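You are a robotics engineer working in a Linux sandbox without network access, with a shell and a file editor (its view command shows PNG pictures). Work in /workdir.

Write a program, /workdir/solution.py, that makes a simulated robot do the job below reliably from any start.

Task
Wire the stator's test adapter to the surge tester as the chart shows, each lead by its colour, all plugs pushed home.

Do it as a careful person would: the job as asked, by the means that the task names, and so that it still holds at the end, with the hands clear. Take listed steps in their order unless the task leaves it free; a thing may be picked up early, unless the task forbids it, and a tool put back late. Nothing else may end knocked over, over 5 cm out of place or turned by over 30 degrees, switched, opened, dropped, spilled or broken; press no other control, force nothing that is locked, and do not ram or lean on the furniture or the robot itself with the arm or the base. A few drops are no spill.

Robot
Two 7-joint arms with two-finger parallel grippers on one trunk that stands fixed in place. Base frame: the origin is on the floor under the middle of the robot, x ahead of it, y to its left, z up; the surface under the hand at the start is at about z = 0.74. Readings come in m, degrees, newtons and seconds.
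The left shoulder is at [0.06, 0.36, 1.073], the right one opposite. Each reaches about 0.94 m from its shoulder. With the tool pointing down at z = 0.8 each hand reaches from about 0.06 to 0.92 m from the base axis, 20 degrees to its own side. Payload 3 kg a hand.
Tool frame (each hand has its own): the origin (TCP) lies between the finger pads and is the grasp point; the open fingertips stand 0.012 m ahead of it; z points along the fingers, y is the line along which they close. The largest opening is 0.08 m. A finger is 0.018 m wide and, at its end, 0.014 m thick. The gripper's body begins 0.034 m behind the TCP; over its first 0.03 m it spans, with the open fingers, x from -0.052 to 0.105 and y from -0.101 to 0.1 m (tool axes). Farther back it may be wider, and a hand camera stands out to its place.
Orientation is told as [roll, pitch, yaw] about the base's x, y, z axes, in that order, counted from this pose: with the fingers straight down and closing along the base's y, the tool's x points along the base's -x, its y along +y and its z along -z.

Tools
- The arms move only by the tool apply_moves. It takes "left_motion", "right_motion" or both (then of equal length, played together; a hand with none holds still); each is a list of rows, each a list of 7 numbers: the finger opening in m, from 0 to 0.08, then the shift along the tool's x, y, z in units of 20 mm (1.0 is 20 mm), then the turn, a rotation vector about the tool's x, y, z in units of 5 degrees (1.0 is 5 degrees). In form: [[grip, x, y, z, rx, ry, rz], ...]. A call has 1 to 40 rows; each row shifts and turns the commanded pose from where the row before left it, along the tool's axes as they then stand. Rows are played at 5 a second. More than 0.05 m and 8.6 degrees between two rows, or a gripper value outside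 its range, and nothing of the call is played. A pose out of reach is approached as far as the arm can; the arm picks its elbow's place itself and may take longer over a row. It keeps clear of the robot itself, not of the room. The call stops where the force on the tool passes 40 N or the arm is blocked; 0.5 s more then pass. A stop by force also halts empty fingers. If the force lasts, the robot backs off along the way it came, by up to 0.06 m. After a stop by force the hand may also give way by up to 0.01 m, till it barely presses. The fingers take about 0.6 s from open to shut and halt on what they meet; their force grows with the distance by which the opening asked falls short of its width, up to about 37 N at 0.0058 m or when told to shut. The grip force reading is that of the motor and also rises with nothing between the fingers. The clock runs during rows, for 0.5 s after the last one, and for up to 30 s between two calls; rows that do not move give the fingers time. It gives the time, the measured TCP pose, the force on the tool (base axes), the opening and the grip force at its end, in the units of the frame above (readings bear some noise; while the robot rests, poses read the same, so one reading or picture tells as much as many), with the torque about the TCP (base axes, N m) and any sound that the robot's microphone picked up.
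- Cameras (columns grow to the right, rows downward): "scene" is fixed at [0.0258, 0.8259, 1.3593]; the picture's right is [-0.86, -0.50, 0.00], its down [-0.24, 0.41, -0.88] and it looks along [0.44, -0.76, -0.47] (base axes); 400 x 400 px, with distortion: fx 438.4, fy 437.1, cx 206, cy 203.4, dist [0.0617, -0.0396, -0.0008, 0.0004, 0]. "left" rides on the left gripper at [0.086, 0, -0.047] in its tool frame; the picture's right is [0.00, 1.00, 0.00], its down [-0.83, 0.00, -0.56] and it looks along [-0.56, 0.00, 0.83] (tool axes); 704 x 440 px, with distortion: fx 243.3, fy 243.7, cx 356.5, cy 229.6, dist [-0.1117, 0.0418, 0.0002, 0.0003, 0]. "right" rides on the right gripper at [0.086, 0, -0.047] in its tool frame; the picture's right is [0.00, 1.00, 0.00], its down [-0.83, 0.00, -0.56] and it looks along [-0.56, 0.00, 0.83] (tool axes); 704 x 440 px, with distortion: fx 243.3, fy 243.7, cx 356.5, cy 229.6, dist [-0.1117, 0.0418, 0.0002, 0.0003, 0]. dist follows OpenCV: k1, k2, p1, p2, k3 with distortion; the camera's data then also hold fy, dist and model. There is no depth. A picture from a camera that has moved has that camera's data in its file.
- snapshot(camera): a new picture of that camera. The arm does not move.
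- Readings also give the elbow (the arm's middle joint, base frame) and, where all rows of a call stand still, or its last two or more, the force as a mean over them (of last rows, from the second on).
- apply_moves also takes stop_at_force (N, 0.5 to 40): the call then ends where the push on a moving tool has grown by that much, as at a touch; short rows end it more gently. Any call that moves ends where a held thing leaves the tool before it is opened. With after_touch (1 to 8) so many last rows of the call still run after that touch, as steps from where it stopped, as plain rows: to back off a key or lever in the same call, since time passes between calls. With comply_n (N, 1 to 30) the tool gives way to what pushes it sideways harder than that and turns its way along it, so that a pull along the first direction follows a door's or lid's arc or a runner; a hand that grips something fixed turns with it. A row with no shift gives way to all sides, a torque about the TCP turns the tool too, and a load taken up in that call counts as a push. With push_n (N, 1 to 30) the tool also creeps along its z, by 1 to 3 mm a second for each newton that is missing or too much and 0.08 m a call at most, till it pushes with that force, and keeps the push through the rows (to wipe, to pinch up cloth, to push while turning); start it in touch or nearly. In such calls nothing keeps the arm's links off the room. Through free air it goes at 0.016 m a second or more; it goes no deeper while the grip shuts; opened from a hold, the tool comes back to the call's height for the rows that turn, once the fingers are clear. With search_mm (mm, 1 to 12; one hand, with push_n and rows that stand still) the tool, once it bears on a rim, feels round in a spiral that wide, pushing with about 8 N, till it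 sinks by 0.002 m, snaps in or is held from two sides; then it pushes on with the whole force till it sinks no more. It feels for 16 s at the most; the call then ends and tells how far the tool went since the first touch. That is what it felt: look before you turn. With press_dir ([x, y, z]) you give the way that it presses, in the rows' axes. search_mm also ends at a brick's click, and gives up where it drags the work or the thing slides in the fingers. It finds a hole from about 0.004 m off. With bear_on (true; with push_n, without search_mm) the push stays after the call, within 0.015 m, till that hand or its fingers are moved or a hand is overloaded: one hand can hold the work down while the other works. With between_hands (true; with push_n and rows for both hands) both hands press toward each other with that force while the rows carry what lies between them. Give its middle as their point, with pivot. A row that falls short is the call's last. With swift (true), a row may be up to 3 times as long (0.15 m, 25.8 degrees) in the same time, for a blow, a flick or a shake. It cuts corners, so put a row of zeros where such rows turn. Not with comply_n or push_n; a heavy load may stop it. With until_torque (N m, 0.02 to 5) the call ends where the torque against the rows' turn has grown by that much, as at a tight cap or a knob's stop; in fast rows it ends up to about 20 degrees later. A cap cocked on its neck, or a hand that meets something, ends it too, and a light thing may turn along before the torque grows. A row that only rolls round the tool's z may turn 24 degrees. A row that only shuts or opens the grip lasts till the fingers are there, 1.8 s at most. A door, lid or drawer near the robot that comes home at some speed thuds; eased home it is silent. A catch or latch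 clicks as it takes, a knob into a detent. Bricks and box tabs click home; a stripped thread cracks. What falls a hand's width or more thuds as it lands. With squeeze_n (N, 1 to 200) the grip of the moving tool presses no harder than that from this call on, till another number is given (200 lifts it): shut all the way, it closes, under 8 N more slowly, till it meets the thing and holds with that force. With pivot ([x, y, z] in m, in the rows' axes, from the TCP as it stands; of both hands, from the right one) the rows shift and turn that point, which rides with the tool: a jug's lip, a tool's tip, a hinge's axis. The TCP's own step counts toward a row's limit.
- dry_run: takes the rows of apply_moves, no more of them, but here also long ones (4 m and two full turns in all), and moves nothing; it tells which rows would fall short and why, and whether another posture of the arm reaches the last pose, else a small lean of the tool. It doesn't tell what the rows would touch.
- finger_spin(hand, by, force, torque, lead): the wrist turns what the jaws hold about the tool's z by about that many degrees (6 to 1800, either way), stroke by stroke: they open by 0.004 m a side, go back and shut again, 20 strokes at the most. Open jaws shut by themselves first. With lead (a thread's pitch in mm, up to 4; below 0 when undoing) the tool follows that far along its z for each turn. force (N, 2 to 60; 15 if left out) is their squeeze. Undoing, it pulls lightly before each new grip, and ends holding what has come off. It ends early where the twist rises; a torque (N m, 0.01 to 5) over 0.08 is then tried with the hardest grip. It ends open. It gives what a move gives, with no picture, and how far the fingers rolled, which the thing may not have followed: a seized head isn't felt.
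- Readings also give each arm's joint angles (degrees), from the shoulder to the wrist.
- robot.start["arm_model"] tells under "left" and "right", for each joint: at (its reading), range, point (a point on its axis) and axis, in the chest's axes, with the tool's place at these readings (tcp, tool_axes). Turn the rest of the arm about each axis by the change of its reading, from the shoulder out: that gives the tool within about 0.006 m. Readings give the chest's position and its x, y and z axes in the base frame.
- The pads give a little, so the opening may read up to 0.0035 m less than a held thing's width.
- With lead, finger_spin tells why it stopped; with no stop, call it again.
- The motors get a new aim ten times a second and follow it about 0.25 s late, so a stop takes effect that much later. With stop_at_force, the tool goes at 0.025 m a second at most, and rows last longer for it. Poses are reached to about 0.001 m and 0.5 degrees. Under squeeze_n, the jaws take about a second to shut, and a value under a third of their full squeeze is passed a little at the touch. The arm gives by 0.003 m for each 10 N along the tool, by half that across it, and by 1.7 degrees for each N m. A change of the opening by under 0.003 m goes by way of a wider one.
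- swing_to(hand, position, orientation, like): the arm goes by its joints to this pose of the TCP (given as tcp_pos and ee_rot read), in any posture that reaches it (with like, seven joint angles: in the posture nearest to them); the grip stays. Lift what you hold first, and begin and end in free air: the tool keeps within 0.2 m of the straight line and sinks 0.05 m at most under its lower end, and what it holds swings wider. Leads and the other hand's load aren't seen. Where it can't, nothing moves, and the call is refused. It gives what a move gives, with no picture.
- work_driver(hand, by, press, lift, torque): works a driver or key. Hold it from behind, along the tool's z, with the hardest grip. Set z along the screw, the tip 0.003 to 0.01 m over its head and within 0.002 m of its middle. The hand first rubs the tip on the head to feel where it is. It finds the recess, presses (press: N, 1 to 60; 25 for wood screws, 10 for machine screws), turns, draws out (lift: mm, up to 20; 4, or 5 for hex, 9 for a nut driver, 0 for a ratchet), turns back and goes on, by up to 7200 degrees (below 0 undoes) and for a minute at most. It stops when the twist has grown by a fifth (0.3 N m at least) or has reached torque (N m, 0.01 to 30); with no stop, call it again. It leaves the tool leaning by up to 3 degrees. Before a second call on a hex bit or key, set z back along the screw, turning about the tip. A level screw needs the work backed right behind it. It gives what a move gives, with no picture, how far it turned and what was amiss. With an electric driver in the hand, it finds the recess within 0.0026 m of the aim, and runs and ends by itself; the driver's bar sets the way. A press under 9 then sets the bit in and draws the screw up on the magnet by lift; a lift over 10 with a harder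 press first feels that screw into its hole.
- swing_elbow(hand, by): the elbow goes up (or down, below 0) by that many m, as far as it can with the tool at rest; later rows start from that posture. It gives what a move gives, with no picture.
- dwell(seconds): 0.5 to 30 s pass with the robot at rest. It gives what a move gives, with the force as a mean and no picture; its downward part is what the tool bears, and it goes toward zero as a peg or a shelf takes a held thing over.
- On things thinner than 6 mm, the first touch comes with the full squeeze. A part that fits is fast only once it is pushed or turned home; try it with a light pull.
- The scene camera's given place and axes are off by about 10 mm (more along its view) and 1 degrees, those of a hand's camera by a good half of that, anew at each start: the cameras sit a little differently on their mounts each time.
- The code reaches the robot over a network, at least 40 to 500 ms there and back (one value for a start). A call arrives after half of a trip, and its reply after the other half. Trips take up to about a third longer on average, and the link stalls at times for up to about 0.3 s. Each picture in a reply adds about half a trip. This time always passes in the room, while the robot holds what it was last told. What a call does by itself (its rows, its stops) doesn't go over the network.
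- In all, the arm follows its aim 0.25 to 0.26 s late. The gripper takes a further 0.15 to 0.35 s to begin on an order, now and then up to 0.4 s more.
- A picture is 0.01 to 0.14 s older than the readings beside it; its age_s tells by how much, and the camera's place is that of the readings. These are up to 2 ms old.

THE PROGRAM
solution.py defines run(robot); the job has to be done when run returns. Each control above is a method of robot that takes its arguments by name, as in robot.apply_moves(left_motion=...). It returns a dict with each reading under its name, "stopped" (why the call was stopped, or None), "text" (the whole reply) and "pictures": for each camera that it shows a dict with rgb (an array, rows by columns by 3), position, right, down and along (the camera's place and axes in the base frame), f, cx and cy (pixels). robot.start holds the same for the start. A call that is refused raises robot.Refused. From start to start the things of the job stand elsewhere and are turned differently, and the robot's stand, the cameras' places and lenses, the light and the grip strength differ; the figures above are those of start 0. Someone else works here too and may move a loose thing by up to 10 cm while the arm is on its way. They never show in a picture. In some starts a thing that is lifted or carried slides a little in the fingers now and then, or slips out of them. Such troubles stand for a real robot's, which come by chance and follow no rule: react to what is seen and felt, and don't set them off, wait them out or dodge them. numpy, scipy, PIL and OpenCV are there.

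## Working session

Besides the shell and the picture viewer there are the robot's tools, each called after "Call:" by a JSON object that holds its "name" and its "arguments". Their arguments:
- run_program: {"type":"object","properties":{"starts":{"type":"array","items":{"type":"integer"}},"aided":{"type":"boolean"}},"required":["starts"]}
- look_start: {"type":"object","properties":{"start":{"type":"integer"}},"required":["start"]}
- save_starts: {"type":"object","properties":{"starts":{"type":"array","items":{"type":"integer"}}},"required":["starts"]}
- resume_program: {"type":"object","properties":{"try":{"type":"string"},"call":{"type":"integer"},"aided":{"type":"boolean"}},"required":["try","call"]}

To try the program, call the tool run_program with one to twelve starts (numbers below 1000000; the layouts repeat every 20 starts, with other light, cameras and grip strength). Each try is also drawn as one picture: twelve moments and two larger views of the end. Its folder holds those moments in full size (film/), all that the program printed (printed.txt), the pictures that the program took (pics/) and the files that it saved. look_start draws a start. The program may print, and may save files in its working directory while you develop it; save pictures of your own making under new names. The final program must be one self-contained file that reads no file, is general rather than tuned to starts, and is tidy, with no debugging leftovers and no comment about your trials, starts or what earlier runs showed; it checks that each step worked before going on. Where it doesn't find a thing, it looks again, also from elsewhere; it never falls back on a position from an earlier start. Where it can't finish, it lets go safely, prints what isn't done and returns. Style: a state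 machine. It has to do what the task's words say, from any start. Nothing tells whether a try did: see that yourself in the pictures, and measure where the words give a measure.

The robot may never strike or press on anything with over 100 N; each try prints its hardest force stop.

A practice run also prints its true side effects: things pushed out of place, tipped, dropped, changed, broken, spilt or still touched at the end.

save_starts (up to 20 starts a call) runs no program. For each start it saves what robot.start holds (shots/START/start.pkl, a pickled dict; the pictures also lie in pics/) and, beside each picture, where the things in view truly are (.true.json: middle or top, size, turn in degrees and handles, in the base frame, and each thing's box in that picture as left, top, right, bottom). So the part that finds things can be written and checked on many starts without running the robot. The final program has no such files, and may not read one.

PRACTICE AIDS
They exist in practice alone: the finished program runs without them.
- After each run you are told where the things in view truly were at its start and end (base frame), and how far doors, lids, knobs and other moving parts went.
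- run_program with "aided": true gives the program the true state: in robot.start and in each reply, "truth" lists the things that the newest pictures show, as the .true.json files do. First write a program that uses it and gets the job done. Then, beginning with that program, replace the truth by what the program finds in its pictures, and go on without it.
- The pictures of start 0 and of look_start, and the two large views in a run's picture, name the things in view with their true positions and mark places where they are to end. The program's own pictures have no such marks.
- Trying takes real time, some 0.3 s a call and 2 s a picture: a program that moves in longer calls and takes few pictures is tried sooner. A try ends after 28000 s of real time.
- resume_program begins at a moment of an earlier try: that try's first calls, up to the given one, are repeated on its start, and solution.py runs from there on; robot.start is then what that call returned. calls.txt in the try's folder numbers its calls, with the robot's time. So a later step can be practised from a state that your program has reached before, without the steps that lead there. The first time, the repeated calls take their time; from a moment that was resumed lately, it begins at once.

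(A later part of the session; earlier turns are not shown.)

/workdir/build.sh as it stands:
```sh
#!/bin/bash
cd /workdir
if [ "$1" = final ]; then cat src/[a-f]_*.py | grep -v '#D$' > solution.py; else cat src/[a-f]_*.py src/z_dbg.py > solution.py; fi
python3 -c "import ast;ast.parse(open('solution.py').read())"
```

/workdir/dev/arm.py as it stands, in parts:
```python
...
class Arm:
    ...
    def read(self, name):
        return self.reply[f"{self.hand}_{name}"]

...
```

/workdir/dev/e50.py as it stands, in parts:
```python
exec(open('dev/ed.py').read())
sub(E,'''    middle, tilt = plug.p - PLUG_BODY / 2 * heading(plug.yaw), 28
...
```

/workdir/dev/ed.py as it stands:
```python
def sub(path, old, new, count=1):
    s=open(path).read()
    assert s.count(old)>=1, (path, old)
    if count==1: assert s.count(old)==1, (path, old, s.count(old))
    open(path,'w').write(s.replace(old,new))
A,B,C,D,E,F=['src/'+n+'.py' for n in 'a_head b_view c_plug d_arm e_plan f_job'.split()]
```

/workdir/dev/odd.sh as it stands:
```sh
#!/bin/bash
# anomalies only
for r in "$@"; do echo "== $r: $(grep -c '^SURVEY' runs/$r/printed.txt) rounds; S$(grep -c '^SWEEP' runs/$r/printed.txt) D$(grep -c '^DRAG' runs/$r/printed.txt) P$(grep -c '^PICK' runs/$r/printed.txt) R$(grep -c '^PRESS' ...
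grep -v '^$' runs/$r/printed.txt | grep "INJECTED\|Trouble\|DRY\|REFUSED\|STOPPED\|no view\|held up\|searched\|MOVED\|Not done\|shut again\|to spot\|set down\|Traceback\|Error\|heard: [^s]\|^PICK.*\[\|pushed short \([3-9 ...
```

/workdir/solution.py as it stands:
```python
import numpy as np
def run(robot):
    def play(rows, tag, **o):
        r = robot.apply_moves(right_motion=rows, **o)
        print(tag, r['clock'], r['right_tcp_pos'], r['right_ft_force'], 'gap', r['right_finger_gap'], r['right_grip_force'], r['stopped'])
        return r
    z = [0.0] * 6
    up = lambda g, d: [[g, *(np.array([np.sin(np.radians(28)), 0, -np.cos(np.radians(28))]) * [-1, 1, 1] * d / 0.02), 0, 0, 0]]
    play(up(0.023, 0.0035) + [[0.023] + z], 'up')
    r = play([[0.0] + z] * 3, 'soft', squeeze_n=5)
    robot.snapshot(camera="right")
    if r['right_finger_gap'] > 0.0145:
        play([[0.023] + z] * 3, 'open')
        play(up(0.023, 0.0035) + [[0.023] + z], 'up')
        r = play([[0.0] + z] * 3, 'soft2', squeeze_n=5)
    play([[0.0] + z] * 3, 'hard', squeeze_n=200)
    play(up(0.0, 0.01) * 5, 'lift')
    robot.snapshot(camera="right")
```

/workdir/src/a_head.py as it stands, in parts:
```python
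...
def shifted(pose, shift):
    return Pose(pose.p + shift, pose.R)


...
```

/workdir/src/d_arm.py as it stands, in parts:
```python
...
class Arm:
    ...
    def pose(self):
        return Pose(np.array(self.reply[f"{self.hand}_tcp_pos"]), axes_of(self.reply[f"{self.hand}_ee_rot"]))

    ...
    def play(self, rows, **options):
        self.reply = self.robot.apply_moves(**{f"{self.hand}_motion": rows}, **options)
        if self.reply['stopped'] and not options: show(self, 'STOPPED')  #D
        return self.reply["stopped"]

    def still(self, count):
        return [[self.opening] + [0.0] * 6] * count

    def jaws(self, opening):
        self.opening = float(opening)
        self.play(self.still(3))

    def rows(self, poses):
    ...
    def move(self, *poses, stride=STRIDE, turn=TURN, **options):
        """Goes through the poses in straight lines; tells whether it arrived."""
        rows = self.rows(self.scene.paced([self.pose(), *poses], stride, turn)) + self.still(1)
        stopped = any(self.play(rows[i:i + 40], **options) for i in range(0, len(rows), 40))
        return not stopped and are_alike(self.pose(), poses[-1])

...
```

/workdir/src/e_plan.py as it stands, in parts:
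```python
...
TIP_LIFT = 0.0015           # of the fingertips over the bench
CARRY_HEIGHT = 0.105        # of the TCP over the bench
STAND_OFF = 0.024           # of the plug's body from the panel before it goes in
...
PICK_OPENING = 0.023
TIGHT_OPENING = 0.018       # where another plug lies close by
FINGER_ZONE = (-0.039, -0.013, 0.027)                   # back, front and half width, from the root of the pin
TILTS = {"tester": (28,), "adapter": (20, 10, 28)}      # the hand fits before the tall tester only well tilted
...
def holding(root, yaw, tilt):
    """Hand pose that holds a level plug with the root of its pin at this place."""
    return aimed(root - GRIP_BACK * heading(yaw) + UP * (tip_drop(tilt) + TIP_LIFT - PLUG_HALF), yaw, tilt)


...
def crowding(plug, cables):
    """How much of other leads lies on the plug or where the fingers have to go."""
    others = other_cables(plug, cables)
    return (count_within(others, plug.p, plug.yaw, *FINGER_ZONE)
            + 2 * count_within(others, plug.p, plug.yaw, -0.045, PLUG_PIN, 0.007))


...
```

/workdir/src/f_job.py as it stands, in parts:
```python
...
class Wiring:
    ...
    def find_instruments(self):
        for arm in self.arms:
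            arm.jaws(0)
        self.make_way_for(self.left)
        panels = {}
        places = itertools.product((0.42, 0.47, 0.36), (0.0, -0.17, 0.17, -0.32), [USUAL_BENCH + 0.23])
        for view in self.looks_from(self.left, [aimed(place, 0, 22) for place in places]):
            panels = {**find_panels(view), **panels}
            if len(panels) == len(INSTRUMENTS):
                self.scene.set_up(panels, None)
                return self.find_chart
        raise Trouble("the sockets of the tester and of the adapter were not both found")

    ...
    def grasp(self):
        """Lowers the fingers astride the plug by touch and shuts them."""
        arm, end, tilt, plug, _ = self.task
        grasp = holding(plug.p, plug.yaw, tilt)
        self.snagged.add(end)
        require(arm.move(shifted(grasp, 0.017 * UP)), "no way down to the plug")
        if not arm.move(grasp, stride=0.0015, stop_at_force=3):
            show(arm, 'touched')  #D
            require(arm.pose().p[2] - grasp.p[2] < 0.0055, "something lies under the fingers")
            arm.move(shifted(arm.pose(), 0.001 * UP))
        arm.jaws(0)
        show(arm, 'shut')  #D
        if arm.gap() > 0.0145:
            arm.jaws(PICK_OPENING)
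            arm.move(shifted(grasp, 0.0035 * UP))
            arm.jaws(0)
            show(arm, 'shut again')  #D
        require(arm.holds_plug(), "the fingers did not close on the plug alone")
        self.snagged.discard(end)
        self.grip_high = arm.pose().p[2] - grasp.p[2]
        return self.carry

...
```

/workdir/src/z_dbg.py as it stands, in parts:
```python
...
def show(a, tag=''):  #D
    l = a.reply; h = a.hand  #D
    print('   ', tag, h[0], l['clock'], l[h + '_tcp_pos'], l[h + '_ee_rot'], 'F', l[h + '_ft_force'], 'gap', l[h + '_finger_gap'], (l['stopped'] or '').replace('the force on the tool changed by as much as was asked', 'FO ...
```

Call:
{"name": "resume_program", "arguments": {"try": "026_start3101", "call": 325}}

```text
start 3101: the program ran to its end; ended at 645 s after 6 calls; force stops 0; side effects: sw blue lead a is still touched; picture: runs/031_start3101/film.png
truly, at the start (base frame, m): red test lead middle [0.62, -0.122, 0.743]; red plug middle [0.623, 0.183, 0.746], turned 101.0 degrees; red plug middle [0.661, -0.42, 0.746], turned 151.0 degrees; yellow test lead middle [0.537, 0.011, 0.743]; yellow plug middle [0.531, 0.314, 0.746], turned 119.0 degrees; yellow plug middle [0.575, -0.289, 0.746], turned 88.0 degrees; blue test lead middle [0.547, -0.098, 0.743]; blue plug middle [0.544, 0.204, 0.746], turned -43.0 degrees; blue plug middle [0.545, -0.4, 0.746], turned -143.0 degrees; green test lead middle [0.473, -0.01, 0.742]; green plug middle [0.498, 0.347, 0.746], turned -133.0 degrees; green plug middle [0.442, -0.365, 0.746], turned -160.0 degrees; wiring chart middle [0.787, 0.416, 0.873], turned -93.0 degrees
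truly, at the end (base frame, m): red test lead middle [0.477, -0.001, 0.763]; red plug middle [0.622, 0.16, 0.79], turned -57.0 degrees; red plug middle [0.622, -0.125, 0.79], turned -143.0 degrees; yellow test lead middle [0.474, -0.012, 0.761]; yellow plug middle [0.622, 0.115, 0.79], turned -19.0 degrees; yellow plug middle [0.622, -0.17, 0.79], turned -106.0 degrees; blue test lead middle [0.438, -0.054, 0.76]; blue plug middle [0.402, 0.222, 0.796], turned 140.0 degrees; blue plug middle [0.622, -0.215, 0.79], turned 163.0 degrees; green test lead middle [0.389, -0.004, 0.742]; green plug middle [0.474, 0.326, 0.746], turned -57.0 degrees; green plug middle [0.439, -0.353, 0.746], turned 161.0 degrees; wiring chart middle [0.787, 0.416, 0.873], turned -93.0 degrees
up 638.0 [0.3996, 0.2065, 0.7599] [0.3, 0.4, -0.1] gap 0.0231 0.1 None
soft 641.0 [0.3996, 0.2064, 0.76] [0.3, 0.3, 0.2] gap 0.0128 6.8 None
hard 642.6 [0.3996, 0.2064, 0.76] [-0.8, 0.0, -1.1] gap 0.0121 32.6 None
lift 644.3 [0.3993, 0.2064, 0.8089] [0.1, -0.1, 0.2] gap 0.0121 31.8 None
```

```bash
cd /workdir && cp -r src bak/src_026 && cat > dev/e51.py <<'EOF'
exec(open('dev/ed.py').read())
sub(D,'''    def jaws(self, opening):
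        self.opening = float(opening)
        self.play(self.still(3))
''','''    def jaws(self, opening, squeeze=200):
        self.opening = float(opening)
        self.play(self.still(3), squeeze_n=squeeze)
        if self.reply['stopped']: show(self, 'JAWS STOPPED')  #D
''')
sub(E,'''CARRY_HEIGHT = 0.105 ''','''LEAD_LIFT = 0.0035          # more of it, to shut them above a lead that lies beside the plug
CARRY_HEIGHT = 0.105 ''')
sub(E,'''FINGER_ZONE = ''','''SOFT_SQUEEZE = 5            # N, too little to wedge a lead under a finger
FINGER_ZONE = ''')
sub(F,'''        """Lowers the fingers astride the plug by touch and shuts them."""
        arm, end, tilt, plug, _ = self.task
        grasp = holding(plug.p, plug.yaw, tilt)
''','''        """Lowers the fingers astride the plug by touch and shuts them, softly at first."""
        arm, end, tilt, plug, _ = self.task
        grasp = holding(plug.p, plug.yaw, tilt)
        above_leads = shifted(grasp, LEAD_LIFT * UP)
''')
sub(F,'''        if not arm.move(grasp, stride=0.0015, stop_at_force=3):
''','''        if not arm.move(above_leads if crowding(plug, self.cables) else grasp, stride=0.0015, stop_at_force=3):
''')
sub(F,'''        arm.jaws(0)
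        show(arm, 'shut')  #D
        if arm.gap() > 0.0145:
            arm.jaws(PICK_OPENING)
            arm.move(shifted(grasp, 0.0035 * UP))
            arm.jaws(0)
            show(arm, 'shut again')  #D
''','''        arm.jaws(0, SOFT_SQUEEZE)
        show(arm, 'soft %d' % crowding(plug, self.cables))  #D
        if arm.gap() > 0.0145:
            arm.jaws(PICK_OPENING)
            arm.move(above_leads)
            arm.jaws(0, SOFT_SQUEEZE)
            show(arm, 'shut again')  #D
        arm.jaws(0)
        show(arm, 'shut high %.1f' % (1000 * (arm.pose().p[2] - grasp.p[2])))  #D
''')
EOF
python3 dev/e51.py && ./build.sh && sed -n 1,20p src/e_plan.py && cat src/z_dbg.py
```

```text
# ---------------------------------------------------------------- planning

GRIP_BACK = 0.028           # from the root of the pin back to the TCP
TIP_LIFT = 0.0015           # of the fingertips over the bench
LEAD_LIFT = 0.0035          # more of it, to shut them above a lead that lies beside the plug
CARRY_HEIGHT = 0.105        # of the TCP over the bench
STAND_OFF = 0.024           # of the plug's body from the panel before it goes in
SPOT_HOVER = 0.025          # of a plug over the place where it is then lowered by touch
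PICK_OPENING = 0.023
TIGHT_OPENING = 0.018       # where another plug lies close by
SOFT_SQUEEZE = 5            # N, too little to wedge a lead under a finger
FINGER_ZONE = (-0.039, -0.013, 0.027)                   # back, front and half width, from the root of the pin
TILTS = {"tester": (28,), "adapter": (20, 10, 28)}      # the hand fits before the tall tester only well tilted
SWEEP_CLEAR = 0.15          # from the panels, where a swept lead is left
DRAG = 0.032                # how far a plug is drawn aside

End = namedtuple("End", "colour kind")                  # one end of a lead and the instrument it goes to
Pick = namedtuple("Pick", "arm end tilt plug spot")     # no plug if it sticks in its socket, no spot if it goes there
Stroke = namedtuple("Stroke", "arm end way")            # a sweep or a drag with the shut fingertips

np.set_printoptions(suppress=True, precision=4, linewidth=250)  #D
def show(a, tag=''):  #D
    l = a.reply; h = a.hand  #D
    print('   ', tag, h[0], l['clock'], l[h + '_tcp_pos'], l[h + '_ee_rot'], 'F', l[h + '_ft_force'], 'gap', l[h + '_finger_gap'], (l['stopped'] or '').replace('the force on the tool changed by as much as was asked', 'FORCE').split('; the commanded')[0][:150], [x[:200] for x in l['text'].split('\n') if not x.startswith(('left', 'right', 'chest', 'clock', 'stopped'))] or '')  #D
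```

Call:
{"name": "run_program", "arguments": {"starts": [3101,4010,4112,4213,4314,4415,4516,4617]}}

```text
start 3101: the program ran to its end; ended at 717 s after 374 calls; force stops 0; side effects: none; picture: runs/032_start3101/film.png
truly, at the start (base frame, m): red test lead middle [0.62, -0.122, 0.743]; red plug middle [0.623, 0.183, 0.746], turned 101.0 degrees; red plug middle [0.661, -0.42, 0.746], turned 151.0 degrees; yellow test lead middle [0.537, 0.011, 0.743]; yellow plug middle [0.531, 0.314, 0.746], turned 119.0 degrees; yellow plug middle [0.575, -0.289, 0.746], turned 88.0 degrees; blue test lead middle [0.547, -0.098, 0.743]; blue plug middle [0.544, 0.204, 0.746], turned -43.0 degrees; blue plug middle [0.545, -0.4, 0.746], turned -143.0 degrees; green test lead middle [0.473, -0.01, 0.742]; green plug middle [0.498, 0.347, 0.746], turned -133.0 degrees; green plug middle [0.442, -0.365, 0.746], turned -160.0 degrees; wiring chart middle [0.787, 0.416, 0.873], turned -93.0 degrees
truly, at the end (base frame, m): red test lead middle [0.482, -0.011, 0.76]; red plug middle [0.622, 0.16, 0.79], turned 36.0 degrees; red plug middle [0.622, -0.125, 0.79], turned -108.0 degrees; yellow test lead middle [0.473, -0.029, 0.759]; yellow plug middle [0.622, 0.115, 0.79], turned 62.0 degrees; yellow plug middle [0.622, -0.17, 0.79], turned -126.0 degrees; blue test lead middle [0.478, -0.059, 0.76]; blue plug middle [0.622, 0.07, 0.79], turned 32.0 degrees; blue plug middle [0.622, -0.215, 0.79], turned 109.0 degrees; green test lead middle [0.486, -0.048, 0.763]; green plug middle [0.622, 0.205, 0.79], turned 12.0 degrees; green plug middle [0.622, -0.305, 0.79], turned 106.0 degrees

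start 4010: the program ran to its end; ended at 736 s after 351 calls; force stops 0; side effects: none; picture: runs/032_start4010/film.png
truly, at the start (base frame, m): red test lead middle [0.642, -0.148, 0.743]; red plug middle [0.673, 0.149, 0.746], turned 178.0 degrees; red plug middle [0.611, -0.446, 0.746], turned -86.0 degrees; yellow test lead middle [0.606, -0.005, 0.743]; yellow plug middle [0.571, 0.291, 0.746], turned -66.0 degrees; yellow plug middle [0.631, -0.3, 0.747], turned -91.0 degrees; blue test lead middle [0.505, -0.198, 0.743]; blue plug middle [0.433, 0.096, 0.746], turned -49.0 degrees; blue plug middle [0.547, -0.498, 0.746], turned 111.0 degrees; green test lead middle [0.483, -0.137, 0.742]; green plug middle [0.465, 0.218, 0.746], turned -111.0 degrees; green plug middle [0.502, -0.491, 0.746], turned 171.0 degrees
truly, at the end (base frame, m): red test lead middle [0.531, -0.059, 0.76]; red plug middle [0.672, 0.11, 0.79], turned -59.0 degrees; red plug middle [0.672, -0.175, 0.79], turned 129.0 degrees; yellow test lead middle [0.526, -0.071, 0.76]; yellow plug middle [0.672, 0.065, 0.79], turned -48.0 degrees; yellow plug middle [0.672, -0.22, 0.79], turned -109.0 degrees; blue test lead middle [0.528, -0.108, 0.761]; blue plug middle [0.672, 0.02, 0.79], turned 51.0 degrees; blue plug middle [0.672, -0.265, 0.79], turned 174.0 degrees; green test lead middle [0.538, -0.093, 0.757]; green plug middle [0.672, 0.155, 0.79], turned 45.0 degrees; green plug middle [0.672, -0.355, 0.79], turned 138.0 degrees

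start 4112: the program ran to its end; ended at 656 s after 343 calls; force stops 0; side effects: none; picture: runs/032_start4112/film.png
truly, at the start (base frame, m): red test lead middle [0.525, -0.127, 0.743]; red plug middle [0.57, 0.172, 0.746], turned -176.0 degrees; red plug middle [0.474, -0.425, 0.746], turned -132.0 degrees; yellow test lead middle [0.426, -0.004, 0.743]; yellow plug middle [0.415, 0.301, 0.746], turned 128.0 degrees; yellow plug middle [0.425, -0.303, 0.746], turned 72.0 degrees; blue test lead middle [0.392, -0.147, 0.743]; blue plug middle [0.43, 0.153, 0.746], turned -55.0 degrees; blue plug middle [0.348, -0.446, 0.746], turned -151.0 degrees; green test lead middle [0.318, -0.084, 0.742]; green plug middle [0.346, 0.272, 0.746], turned -134.0 degrees; green plug middle [0.285, -0.439, 0.746], turned -160.0 degrees
truly, at the end (base frame, m): red test lead middle [0.431, -0.057, 0.759]; red plug middle [0.572, 0.11, 0.79], turned 7.0 degrees; red plug middle [0.572, -0.175, 0.79], turned 127.0 degrees; yellow test lead middle [0.425, -0.083, 0.761]; yellow plug middle [0.572, 0.065, 0.79], turned 21.0 degrees; yellow plug middle [0.572, -0.22, 0.79], turned 132.0 degrees; blue test lead middle [0.427, -0.118, 0.759]; blue plug middle [0.572, 0.02, 0.79], turned 65.0 degrees; blue plug middle [0.572, -0.265, 0.79], turned 180.0 degrees; green test lead middle [0.436, -0.098, 0.761]; green plug middle [0.572, 0.155, 0.79], turned 13.0 degrees; green plug middle [0.572, -0.355, 0.79], turned -31.0 degrees

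start 4213: the program ran to its end; ended at 791 s after 353 calls; force stops 0; side effects: none; picture: runs/032_start4213/film.png
truly, at the start (base frame, m): red test lead middle [0.502, -0.169, 0.743]; red plug middle [0.511, 0.133, 0.746], turned -169.0 degrees; red plug middle [0.487, -0.47, 0.746], turned -125.0 degrees; yellow test lead middle [0.441, 0.004, 0.743]; yellow plug middle [0.428, 0.306, 0.746], turned -159.0 degrees; yellow plug middle [0.449, -0.298, 0.746], turned -113.0 degrees; blue test lead middle [0.355, -0.083, 0.743]; blue plug middle [0.386, 0.217, 0.747], turned -105.0 degrees; blue plug middle [0.344, -0.386, 0.746], turned -76.0 degrees; green test lead middle [0.387, -0.056, 0.742]; green plug middle [0.348, 0.297, 0.746], turned -93.0 degrees; green plug middle [0.417, -0.411, 0.746], turned -98.0 degrees; wiring chart middle [0.639, 0.411, 0.873], turned -75.0 degrees
truly, at the end (base frame, m): red test lead middle [0.429, -0.049, 0.759]; red plug middle [0.572, 0.11, 0.79], turned 36.0 degrees; red plug middle [0.572, -0.175, 0.79], turned -129.0 degrees; yellow test lead middle [0.425, -0.073, 0.762]; yellow plug middle [0.572, 0.065, 0.79], turned -15.0 degrees; yellow plug middle [0.572, -0.22, 0.79], turned -180.0 degrees; blue test lead middle [0.429, -0.104, 0.762]; blue plug middle [0.572, 0.02, 0.79], turned -39.0 degrees; blue plug middle [0.572, -0.265, 0.79], turned 137.0 degrees; green test lead middle [0.437, -0.1, 0.759]; green plug middle [0.572, 0.155, 0.79], turned 112.0 degrees; green plug middle [0.572, -0.355, 0.79], turned -99.0 degrees

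start 4314: the program ran to its end; ended at 729 s after 325 calls; force stops 0; side effects: none; picture: runs/032_start4314/film.png
truly, at the start (base frame, m): red test lead middle [0.579, -0.131, 0.743]; red plug middle [0.626, 0.167, 0.746], turned -176.0 degrees; red plug middle [0.527, -0.428, 0.746], turned -133.0 degrees; yellow test lead middle [0.496, 0.008, 0.743]; yellow plug middle [0.495, 0.311, 0.746], turned -162.0 degrees; yellow plug middle [0.491, -0.293, 0.746], turned -115.0 degrees; blue test lead middle [0.449, -0.095, 0.743]; blue plug middle [0.442, 0.207, 0.746], turned -38.0 degrees; blue plug middle [0.451, -0.397, 0.746], turned -142.0 degrees; green test lead middle [0.379, -0.115, 0.742]; green plug middle [0.393, 0.242, 0.746], turned -132.0 degrees; green plug middle [0.36, -0.471, 0.746], turned -158.0 degrees; wiring chart middle [0.724, 0.414, 0.873], turned -82.0 degrees
truly, at the end (base frame, m): red test lead middle [0.483, -0.061, 0.76]; red plug middle [0.622, 0.11, 0.79], turned -126.0 degrees; red plug middle [0.622, -0.175, 0.79], turned 107.0 degrees; yellow test lead middle [0.475, -0.073, 0.76]; yellow plug middle [0.622, 0.065, 0.79], turned -56.0 degrees; yellow plug middle [0.622, -0.22, 0.79], turned 128.0 degrees; blue test lead middle [0.477, -0.115, 0.76]; blue plug middle [0.622, 0.02, 0.79], turned -51.0 degrees; blue plug middle [0.622, -0.265, 0.79], turned 170.0 degrees; green test lead middle [0.486, -0.1, 0.763]; green plug middle [0.622, 0.155, 0.79], turned -87.0 degrees; green plug middle [0.622, -0.355, 0.79], turned 173.0 degrees

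start 4415: the program ran to its end; ended at 757 s after 353 calls; force stops 0; side effects: none; picture: runs/032_start4415/film.png
truly, at the start (base frame, m): red test lead middle [0.502, -0.003, 0.743]; red plug middle [0.54, 0.296, 0.746], turned -174.0 degrees; red plug middle [0.459, -0.302, 0.746], turned -131.0 degrees; yellow test lead middle [0.551, -0.221, 0.743]; yellow plug middle [0.551, 0.082, 0.746], turned -162.0 degrees; yellow plug middle [0.545, -0.522, 0.746], turned -115.0 degrees; blue test lead middle [0.436, -0.122, 0.743]; blue plug middle [0.448, 0.179, 0.746], turned -42.0 degrees; blue plug middle [0.419, -0.424, 0.746], turned -146.0 degrees; green test lead middle [0.398, -0.082, 0.742]; green plug middle [0.421, 0.275, 0.746], turned -133.0 degrees; green plug middle [0.369, -0.438, 0.746], turned -160.0 degrees; wiring chart middle [0.776, 0.409, 0.873], turned -78.0 degrees
truly, at the end (base frame, m): red test lead middle [0.427, -0.045, 0.759]; red plug middle [0.572, 0.11, 0.79], turned 74.0 degrees; red plug middle [0.572, -0.175, 0.79], turned -170.0 degrees; yellow test lead middle [0.461, -0.12, 0.758]; yellow plug middle [0.572, 0.065, 0.79], turned 90.0 degrees; yellow plug middle [0.572, -0.22, 0.79], turned 67.0 degrees; blue test lead middle [0.432, -0.097, 0.759]; blue plug middle [0.572, 0.02, 0.79], turned -44.0 degrees; blue plug middle [0.572, -0.265, 0.79], turned -110.0 degrees; green test lead middle [0.437, -0.101, 0.761]; green plug middle [0.572, 0.155, 0.79], turned -124.0 degrees; green plug middle [0.572, -0.355, 0.79], turned 97.0 degrees

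start 4516: the program ran to its end; ended at 762 s after 342 calls; force stops 0; side effects: none; picture: runs/032_start4516/film.png
truly, at the start (base frame, m): red test lead middle [0.54, -0.064, 0.743]; red plug middle [0.572, 0.237, 0.746], turned -173.0 degrees; red plug middle [0.504, -0.363, 0.746], turned -130.0 degrees; yellow test lead middle [0.443, 0.058, 0.743]; yellow plug middle [0.447, 0.36, 0.746], turned -162.0 degrees; yellow plug middle [0.433, -0.244, 0.746], turned -116.0 degrees; blue test lead middle [0.385, -0.076, 0.743]; blue plug middle [0.341, 0.223, 0.746], turned -31.0 degrees; blue plug middle [0.423, -0.376, 0.746], turned -135.0 degrees; green test lead middle [0.289, 0.123, 0.742]; green plug middle [0.274, 0.48, 0.746], turned -127.0 degrees; green plug middle [0.298, -0.234, 0.746], turned -154.0 degrees; wiring chart middle [0.646, 0.498, 0.873], turned -74.0 degrees
truly, at the end (base frame, m): red test lead middle [0.426, 0.059, 0.759]; red plug middle [0.572, 0.21, 0.79], turned 9.0 degrees; red plug middle [0.572, -0.075, 0.79], turned -176.0 degrees; yellow test lead middle [0.425, 0.022, 0.76]; yellow plug middle [0.572, 0.165, 0.79], turned 59.0 degrees; yellow plug middle [0.572, -0.12, 0.79], turned -93.0 degrees; blue test lead middle [0.426, -0.024, 0.759]; blue plug middle [0.572, 0.12, 0.79], turned -78.0 degrees; blue plug middle [0.572, -0.165, 0.79], turned -133.0 degrees; green test lead middle [0.436, -0.001, 0.762]; green plug middle [0.572, 0.255, 0.79], turned -126.0 degrees; green plug middle [0.572, -0.255, 0.79], turned -105.0 degrees; wiring chart middle [0.646, 0.498, 0.873], turned -74.0 degrees

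start 4617: the program ran to its end; ended at 724 s after 335 calls; force stops 0; side effects: none; picture: runs/032_start4617/film.png
truly, at the start (base frame, m): red test lead middle [0.653, -0.19, 0.743]; red plug middle [0.669, 0.112, 0.746], turned -170.0 degrees; red plug middle [0.631, -0.491, 0.746], turned -127.0 degrees; yellow test lead middle [0.602, -0.267, 0.743]; yellow plug middle [0.62, 0.035, 0.746], turned -165.0 degrees; yellow plug middle [0.579, -0.568, 0.746], turned -119.0 degrees; blue test lead middle [0.478, -0.191, 0.743]; blue plug middle [0.467, 0.098, 0.746], turned -67.0 degrees; blue plug middle [0.483, -0.476, 0.746], turned -37.0 degrees; green test lead middle [0.475, -0.245, 0.744]; green plug middle [0.42, 0.103, 0.746], turned -94.0 degrees; green plug middle [0.533, -0.593, 0.746], turned -170.0 degrees
truly, at the end (base frame, m): red test lead middle [0.528, -0.142, 0.758]; red plug middle [0.672, 0.01, 0.79], turned 1.0 degrees; red plug middle [0.672, -0.275, 0.79], turned -114.0 degrees; yellow test lead middle [0.526, -0.185, 0.761]; yellow plug middle [0.672, -0.035, 0.79], turned 65.0 degrees; yellow plug middle [0.672, -0.32, 0.79], turned -101.0 degrees; blue test lead middle [0.531, -0.198, 0.76]; blue plug middle [0.672, -0.08, 0.79], turned 53.0 degrees; blue plug middle [0.672, -0.365, 0.79], turned 98.0 degrees; green test lead middle [0.554, -0.202, 0.759]; green plug middle [0.672, 0.055, 0.79], turned -72.0 degrees; green plug middle [0.672, -0.455, 0.79], turned 72.0 degrees
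```

```bash
cd /workdir && W=150 dev/odd.sh $(ls runs | grep ^032_); python3 - <<'EOF'
import re,glob
for pat in ('032',):
    rows=[]
    for f in sorted(glob.glob(f'runs/{pat}_*/printed.txt')):
        high=None
        for l in open(f):
            m=re.match(r'\s+shut high (\S+)',l)
            if m: high=float(m[1])
            m=re.match(r'\s+pushed short (\S+)',l)
            if m and high is not None: rows.append((high,float(m[1]))); high=None
    lo=[s for h,s in rows if h<2.5]; hi=[s for h,s in rows if h>=2.5]
    print(pat,'low',len(lo),'rim',sum(s>8 for s in lo),'high',len(hi),'rim',sum(s>8 for s in hi))
EOF
```

```text
== 032_start3101: 16 rounds; S7 D1 P8 R0 via0
    held up r 248.8 [0.4958, -0.3007, 0.7575] [0.0, -16.7, -0.4] F [0.2, -0.8, 3.5] gap 0.0002 row 29: FORCE 
== 032_start4010: 14 rounds; S6 D0 P8 R0 via1
== 032_start4112: 12 rounds; S2 D1 P9 R0 via1
PICK right green adapter 14 [ 0.3594 -0.4169  0.7555]
    set down r 572.1 [0.3605, -0.4176, 0.7567] [0.0, -14.0, -78.8] F [0.0, 0.0, 0.3] gap 0.0122 row 14: FORCE 
== 032_start4213: 14 rounds; S3 D3 P8 R0 via2
== 032_start4314: 12 rounds; S3 D1 P8 R0 via1
== 032_start4415: 14 rounds; S4 D2 P8 R0 via2
== 032_start4516: 12 rounds; S4 D0 P8 R0 via3
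    REFUSED right [-55. -53.  64. 144.  44.  83. -21.] [ 33.  33.  41. 106. -18.  24. -15.] it found no way there; nothing moved
    REFUSED right [-55. -53.  64. 144.  44.  83. -21.] [ 35.  32.  39. 106. -15.  24. -17.] it found no way there; nothing moved
    REFUSED right [-55. -53.  64. 144.  44.  83. -21.] [ 38.  31.  36. 106. -11.  23. -20.] it found no way there; nothing moved
    REFUSED right [-55. -53.  64. 144.  44.  83. -21.] [ 41.  30.  32. 106.  -6.  23. -23.] it found no way there; nothing moved
    REFUSED right [-55. -53.  64. 144.  44.  83. -21.] [ 28.  36.  47. 105. -26.  25. -10.] it found no way there; nothing moved
    REFUSED right [-55. -53.  64. 144.  44.  83. -21.] [ 44.  29.  30. 106.  -3.  23. -25.] it found no way there; nothing moved
    REFUSED right [-55. -53.  64. 144.  44.  83. -21.] [ 45.  29.  29. 106.  -2.  23. -26.] it found no way there; nothing moved
    REFUSED right [-55. -53.  64. 144.  44.  83. -21.] [ 25.  38.  50. 105. -31.  27.  -7.] it found no way there; nothing moved
    REFUSED right [-55. -53.  64. 144.  44.  83. -21.] [ 33.  33.  41. 106. -18.  24. -15.] it found no way there; nothing moved
    REFUSED right [-55. -53.  64. 144.  44.  83. -21.] [ 35.  32.  39. 106. -15.  24. -17.] it found no way there; nothing moved
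    REFUSED right [-55. -53.  64. 144.  44.  83. -21.] [ 38.  31.  36. 106. -11.  23. -20.] it found no way there; nothing moved
    REFUSED right [-55. -53.  64. 144.  44.  83. -21.] [ 41.  30.  32. 106.  -6.  23. -23.] it found no way there; nothing moved
    REFUSED right [-55. -53.  64. 144.  44.  83. -21.] [ 28.  36.  47. 105. -26.  25. -10.] it found no way there; nothing moved
    REFUSED right [-55. -53.  64. 144.  44.  83. -21.] [ 44.  29.  30. 106.  -3.  23. -25.] it found no way there; nothing moved
    REFUSED right [-55. -53.  64. 144.  44.  83. -21.] [ 45.  29.  29. 106.  -2.  23. -26.] it found no way there; nothing moved
    REFUSED right [-55. -53.  64. 144.  44.  83. -21.] [ 25.  38.  50. 105. -31.  27.  -7.] it found no way there; nothing moved
   no view right [0.5487 0.2957 0.9312]
== 032_start4617: 13 rounds; S3 D2 P8 R0 via0
   no view left [ 0.5778 -0.3883  0.9277]
032 low 53 rim 0 high 11 rim 0
```

```bash
cd /workdir && ./build.sh final && cp solution.py bak/final_033.py && awk 'length>120' solution.py | wc -l; grep -n '#D\|show(\|truth\|pickle\|[^_]open(' solution.py; grep -n '#' solution.py | grep -v -- '-----' | cut -c1-170; sed -n '/def grasp/,/return self.carry/p' solution.py
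```

```text
0
24:DOWN = np.diag([-1.0, 1.0, -1.0])           # tool axes with the fingers straight down
25:CAMERA = np.array([0.086, 0.0, -0.047])     # the hand camera in the tool frame
26:USUAL_BENCH = 0.74                          # until the sockets tell the height
29:LEAD_COLOURS = {"red": (358, 0.1, 0.58), "yellow": (48, 0.15, 0.64),    # hue, faintest and full saturation
32:STRIDE, TURN = 0.03, 7.0                    # the most that a hand moves in one row
107:HAND_SKIN = np.vstack([                                         # all but the fingertips, in the tool frame
135:    BOXES = {"tester": [(0.262, 0.0, 0.24, 0.162)],             # width, front, back, top
387:            out.append(ends[np.argsort(-ends[:, 0])])               # hand cameras see the room upside down
448:Plug = namedtuple("Plug", "colour p yaw doubt")     # p is the root of the pin, which points along the yaw
701:        self.tried = []             # poses in which this hand has set to work
823:GRIP_BACK = 0.028           # from the root of the pin back to the TCP
824:TIP_LIFT = 0.0015           # of the fingertips over the bench
825:LEAD_LIFT = 0.0035          # more of it, to shut them above a lead that lies beside the plug
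826:CARRY_HEIGHT = 0.105        # of the TCP over the bench
827:STAND_OFF = 0.024           # of the plug's body from the panel before it goes in
828:SPOT_HOVER = 0.025          # of a plug over the place where it is then lowered by touch
830:TIGHT_OPENING = 0.018       # where another plug lies close by
831:SOFT_SQUEEZE = 5            # N, too little to wedge a lead under a finger
832:FINGER_ZONE = (-0.039, -0.013, 0.027)                   # back, front and half width, from the root of the pin
833:TILTS = {"tester": (28,), "adapter": (20, 10, 28)}      # the hand fits before the tall tester only well tilted
834:SWEEP_CLEAR = 0.15          # from the panels, where a swept lead is left
835:DRAG = 0.032                # how far a plug is drawn aside
837:End = namedtuple("End", "colour kind")                  # one end of a lead and the instrument it goes to
838:Pick = namedtuple("Pick", "arm end tilt plug spot")     # no plug if it sticks in its socket, no spot if it goes there
839:Stroke = namedtuple("Stroke", "arm end way")            # a sweep or a drag with the shut fingertips
909:        if np.ptp(piece @ panel.right) < 0.019:         # the lead runs along the sweep here
952:MOST_ROUNDS = 60            # looks over the bench, each followed by one piece of work
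953:MOST_FRUITLESS = 4          # of these that lead to no work, since the last plug went in
955:# Where a hand goes to look: at the sockets (near or far instrument, yaw, tilt, roll), for the chart
956:# (back from the tester, to its left, yaw) and over the bench (back from an instrument, outward, up).
978:        self.wiring = {}            # End -> index of its socket
979:        self.plugged = {}           # End -> how far its plug was seen to stand out of the socket
980:        self.pressed = set()        # ends whose plug was gripped again and felt to be home
981:        self.snagged = set()        # ends whose plug the fingers could not get hold of
982:        self.setbacks = Counter()   # by End, and by state where no plug is in work
985:        self.grip_high = 0.0        # how much higher than planned the fingers hold the plug
988:    # ---- helpers
1029:    # ---- finding out what is where
1168:    # ---- deciding
1302:    # ---- making room
1330:    # ---- plugging in
1427:    # ---- when something goes wrong
    def grasp(self):
        """Lowers the fingers astride the plug by touch and shuts them, softly at first."""
        arm, end, tilt, plug, _ = self.task
        grasp = holding(plug.p, plug.yaw, tilt)
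        above_leads = shifted(grasp, LEAD_LIFT * UP)
        self.snagged.add(end)
        require(arm.move(shifted(grasp, 0.017 * UP)), "no way down to the plug")
        if not arm.move(above_leads if crowding(plug, self.cables) else grasp, stride=0.0015, stop_at_force=3):
            require(arm.pose().p[2] - grasp.p[2] < 0.0055, "something lies under the fingers")
            arm.move(shifted(arm.pose(), 0.001 * UP))
        arm.jaws(0, SOFT_SQUEEZE)
        if arm.gap() > 0.0145:
            arm.jaws(PICK_OPENING)
            arm.move(above_leads)
            arm.jaws(0, SOFT_SQUEEZE)
        arm.jaws(0)
        require(arm.holds_plug(), "the fingers did not close on the plug alone")
        self.snagged.discard(end)
        self.grip_high = arm.pose().p[2] - grasp.p[2]
        return self.carry
```

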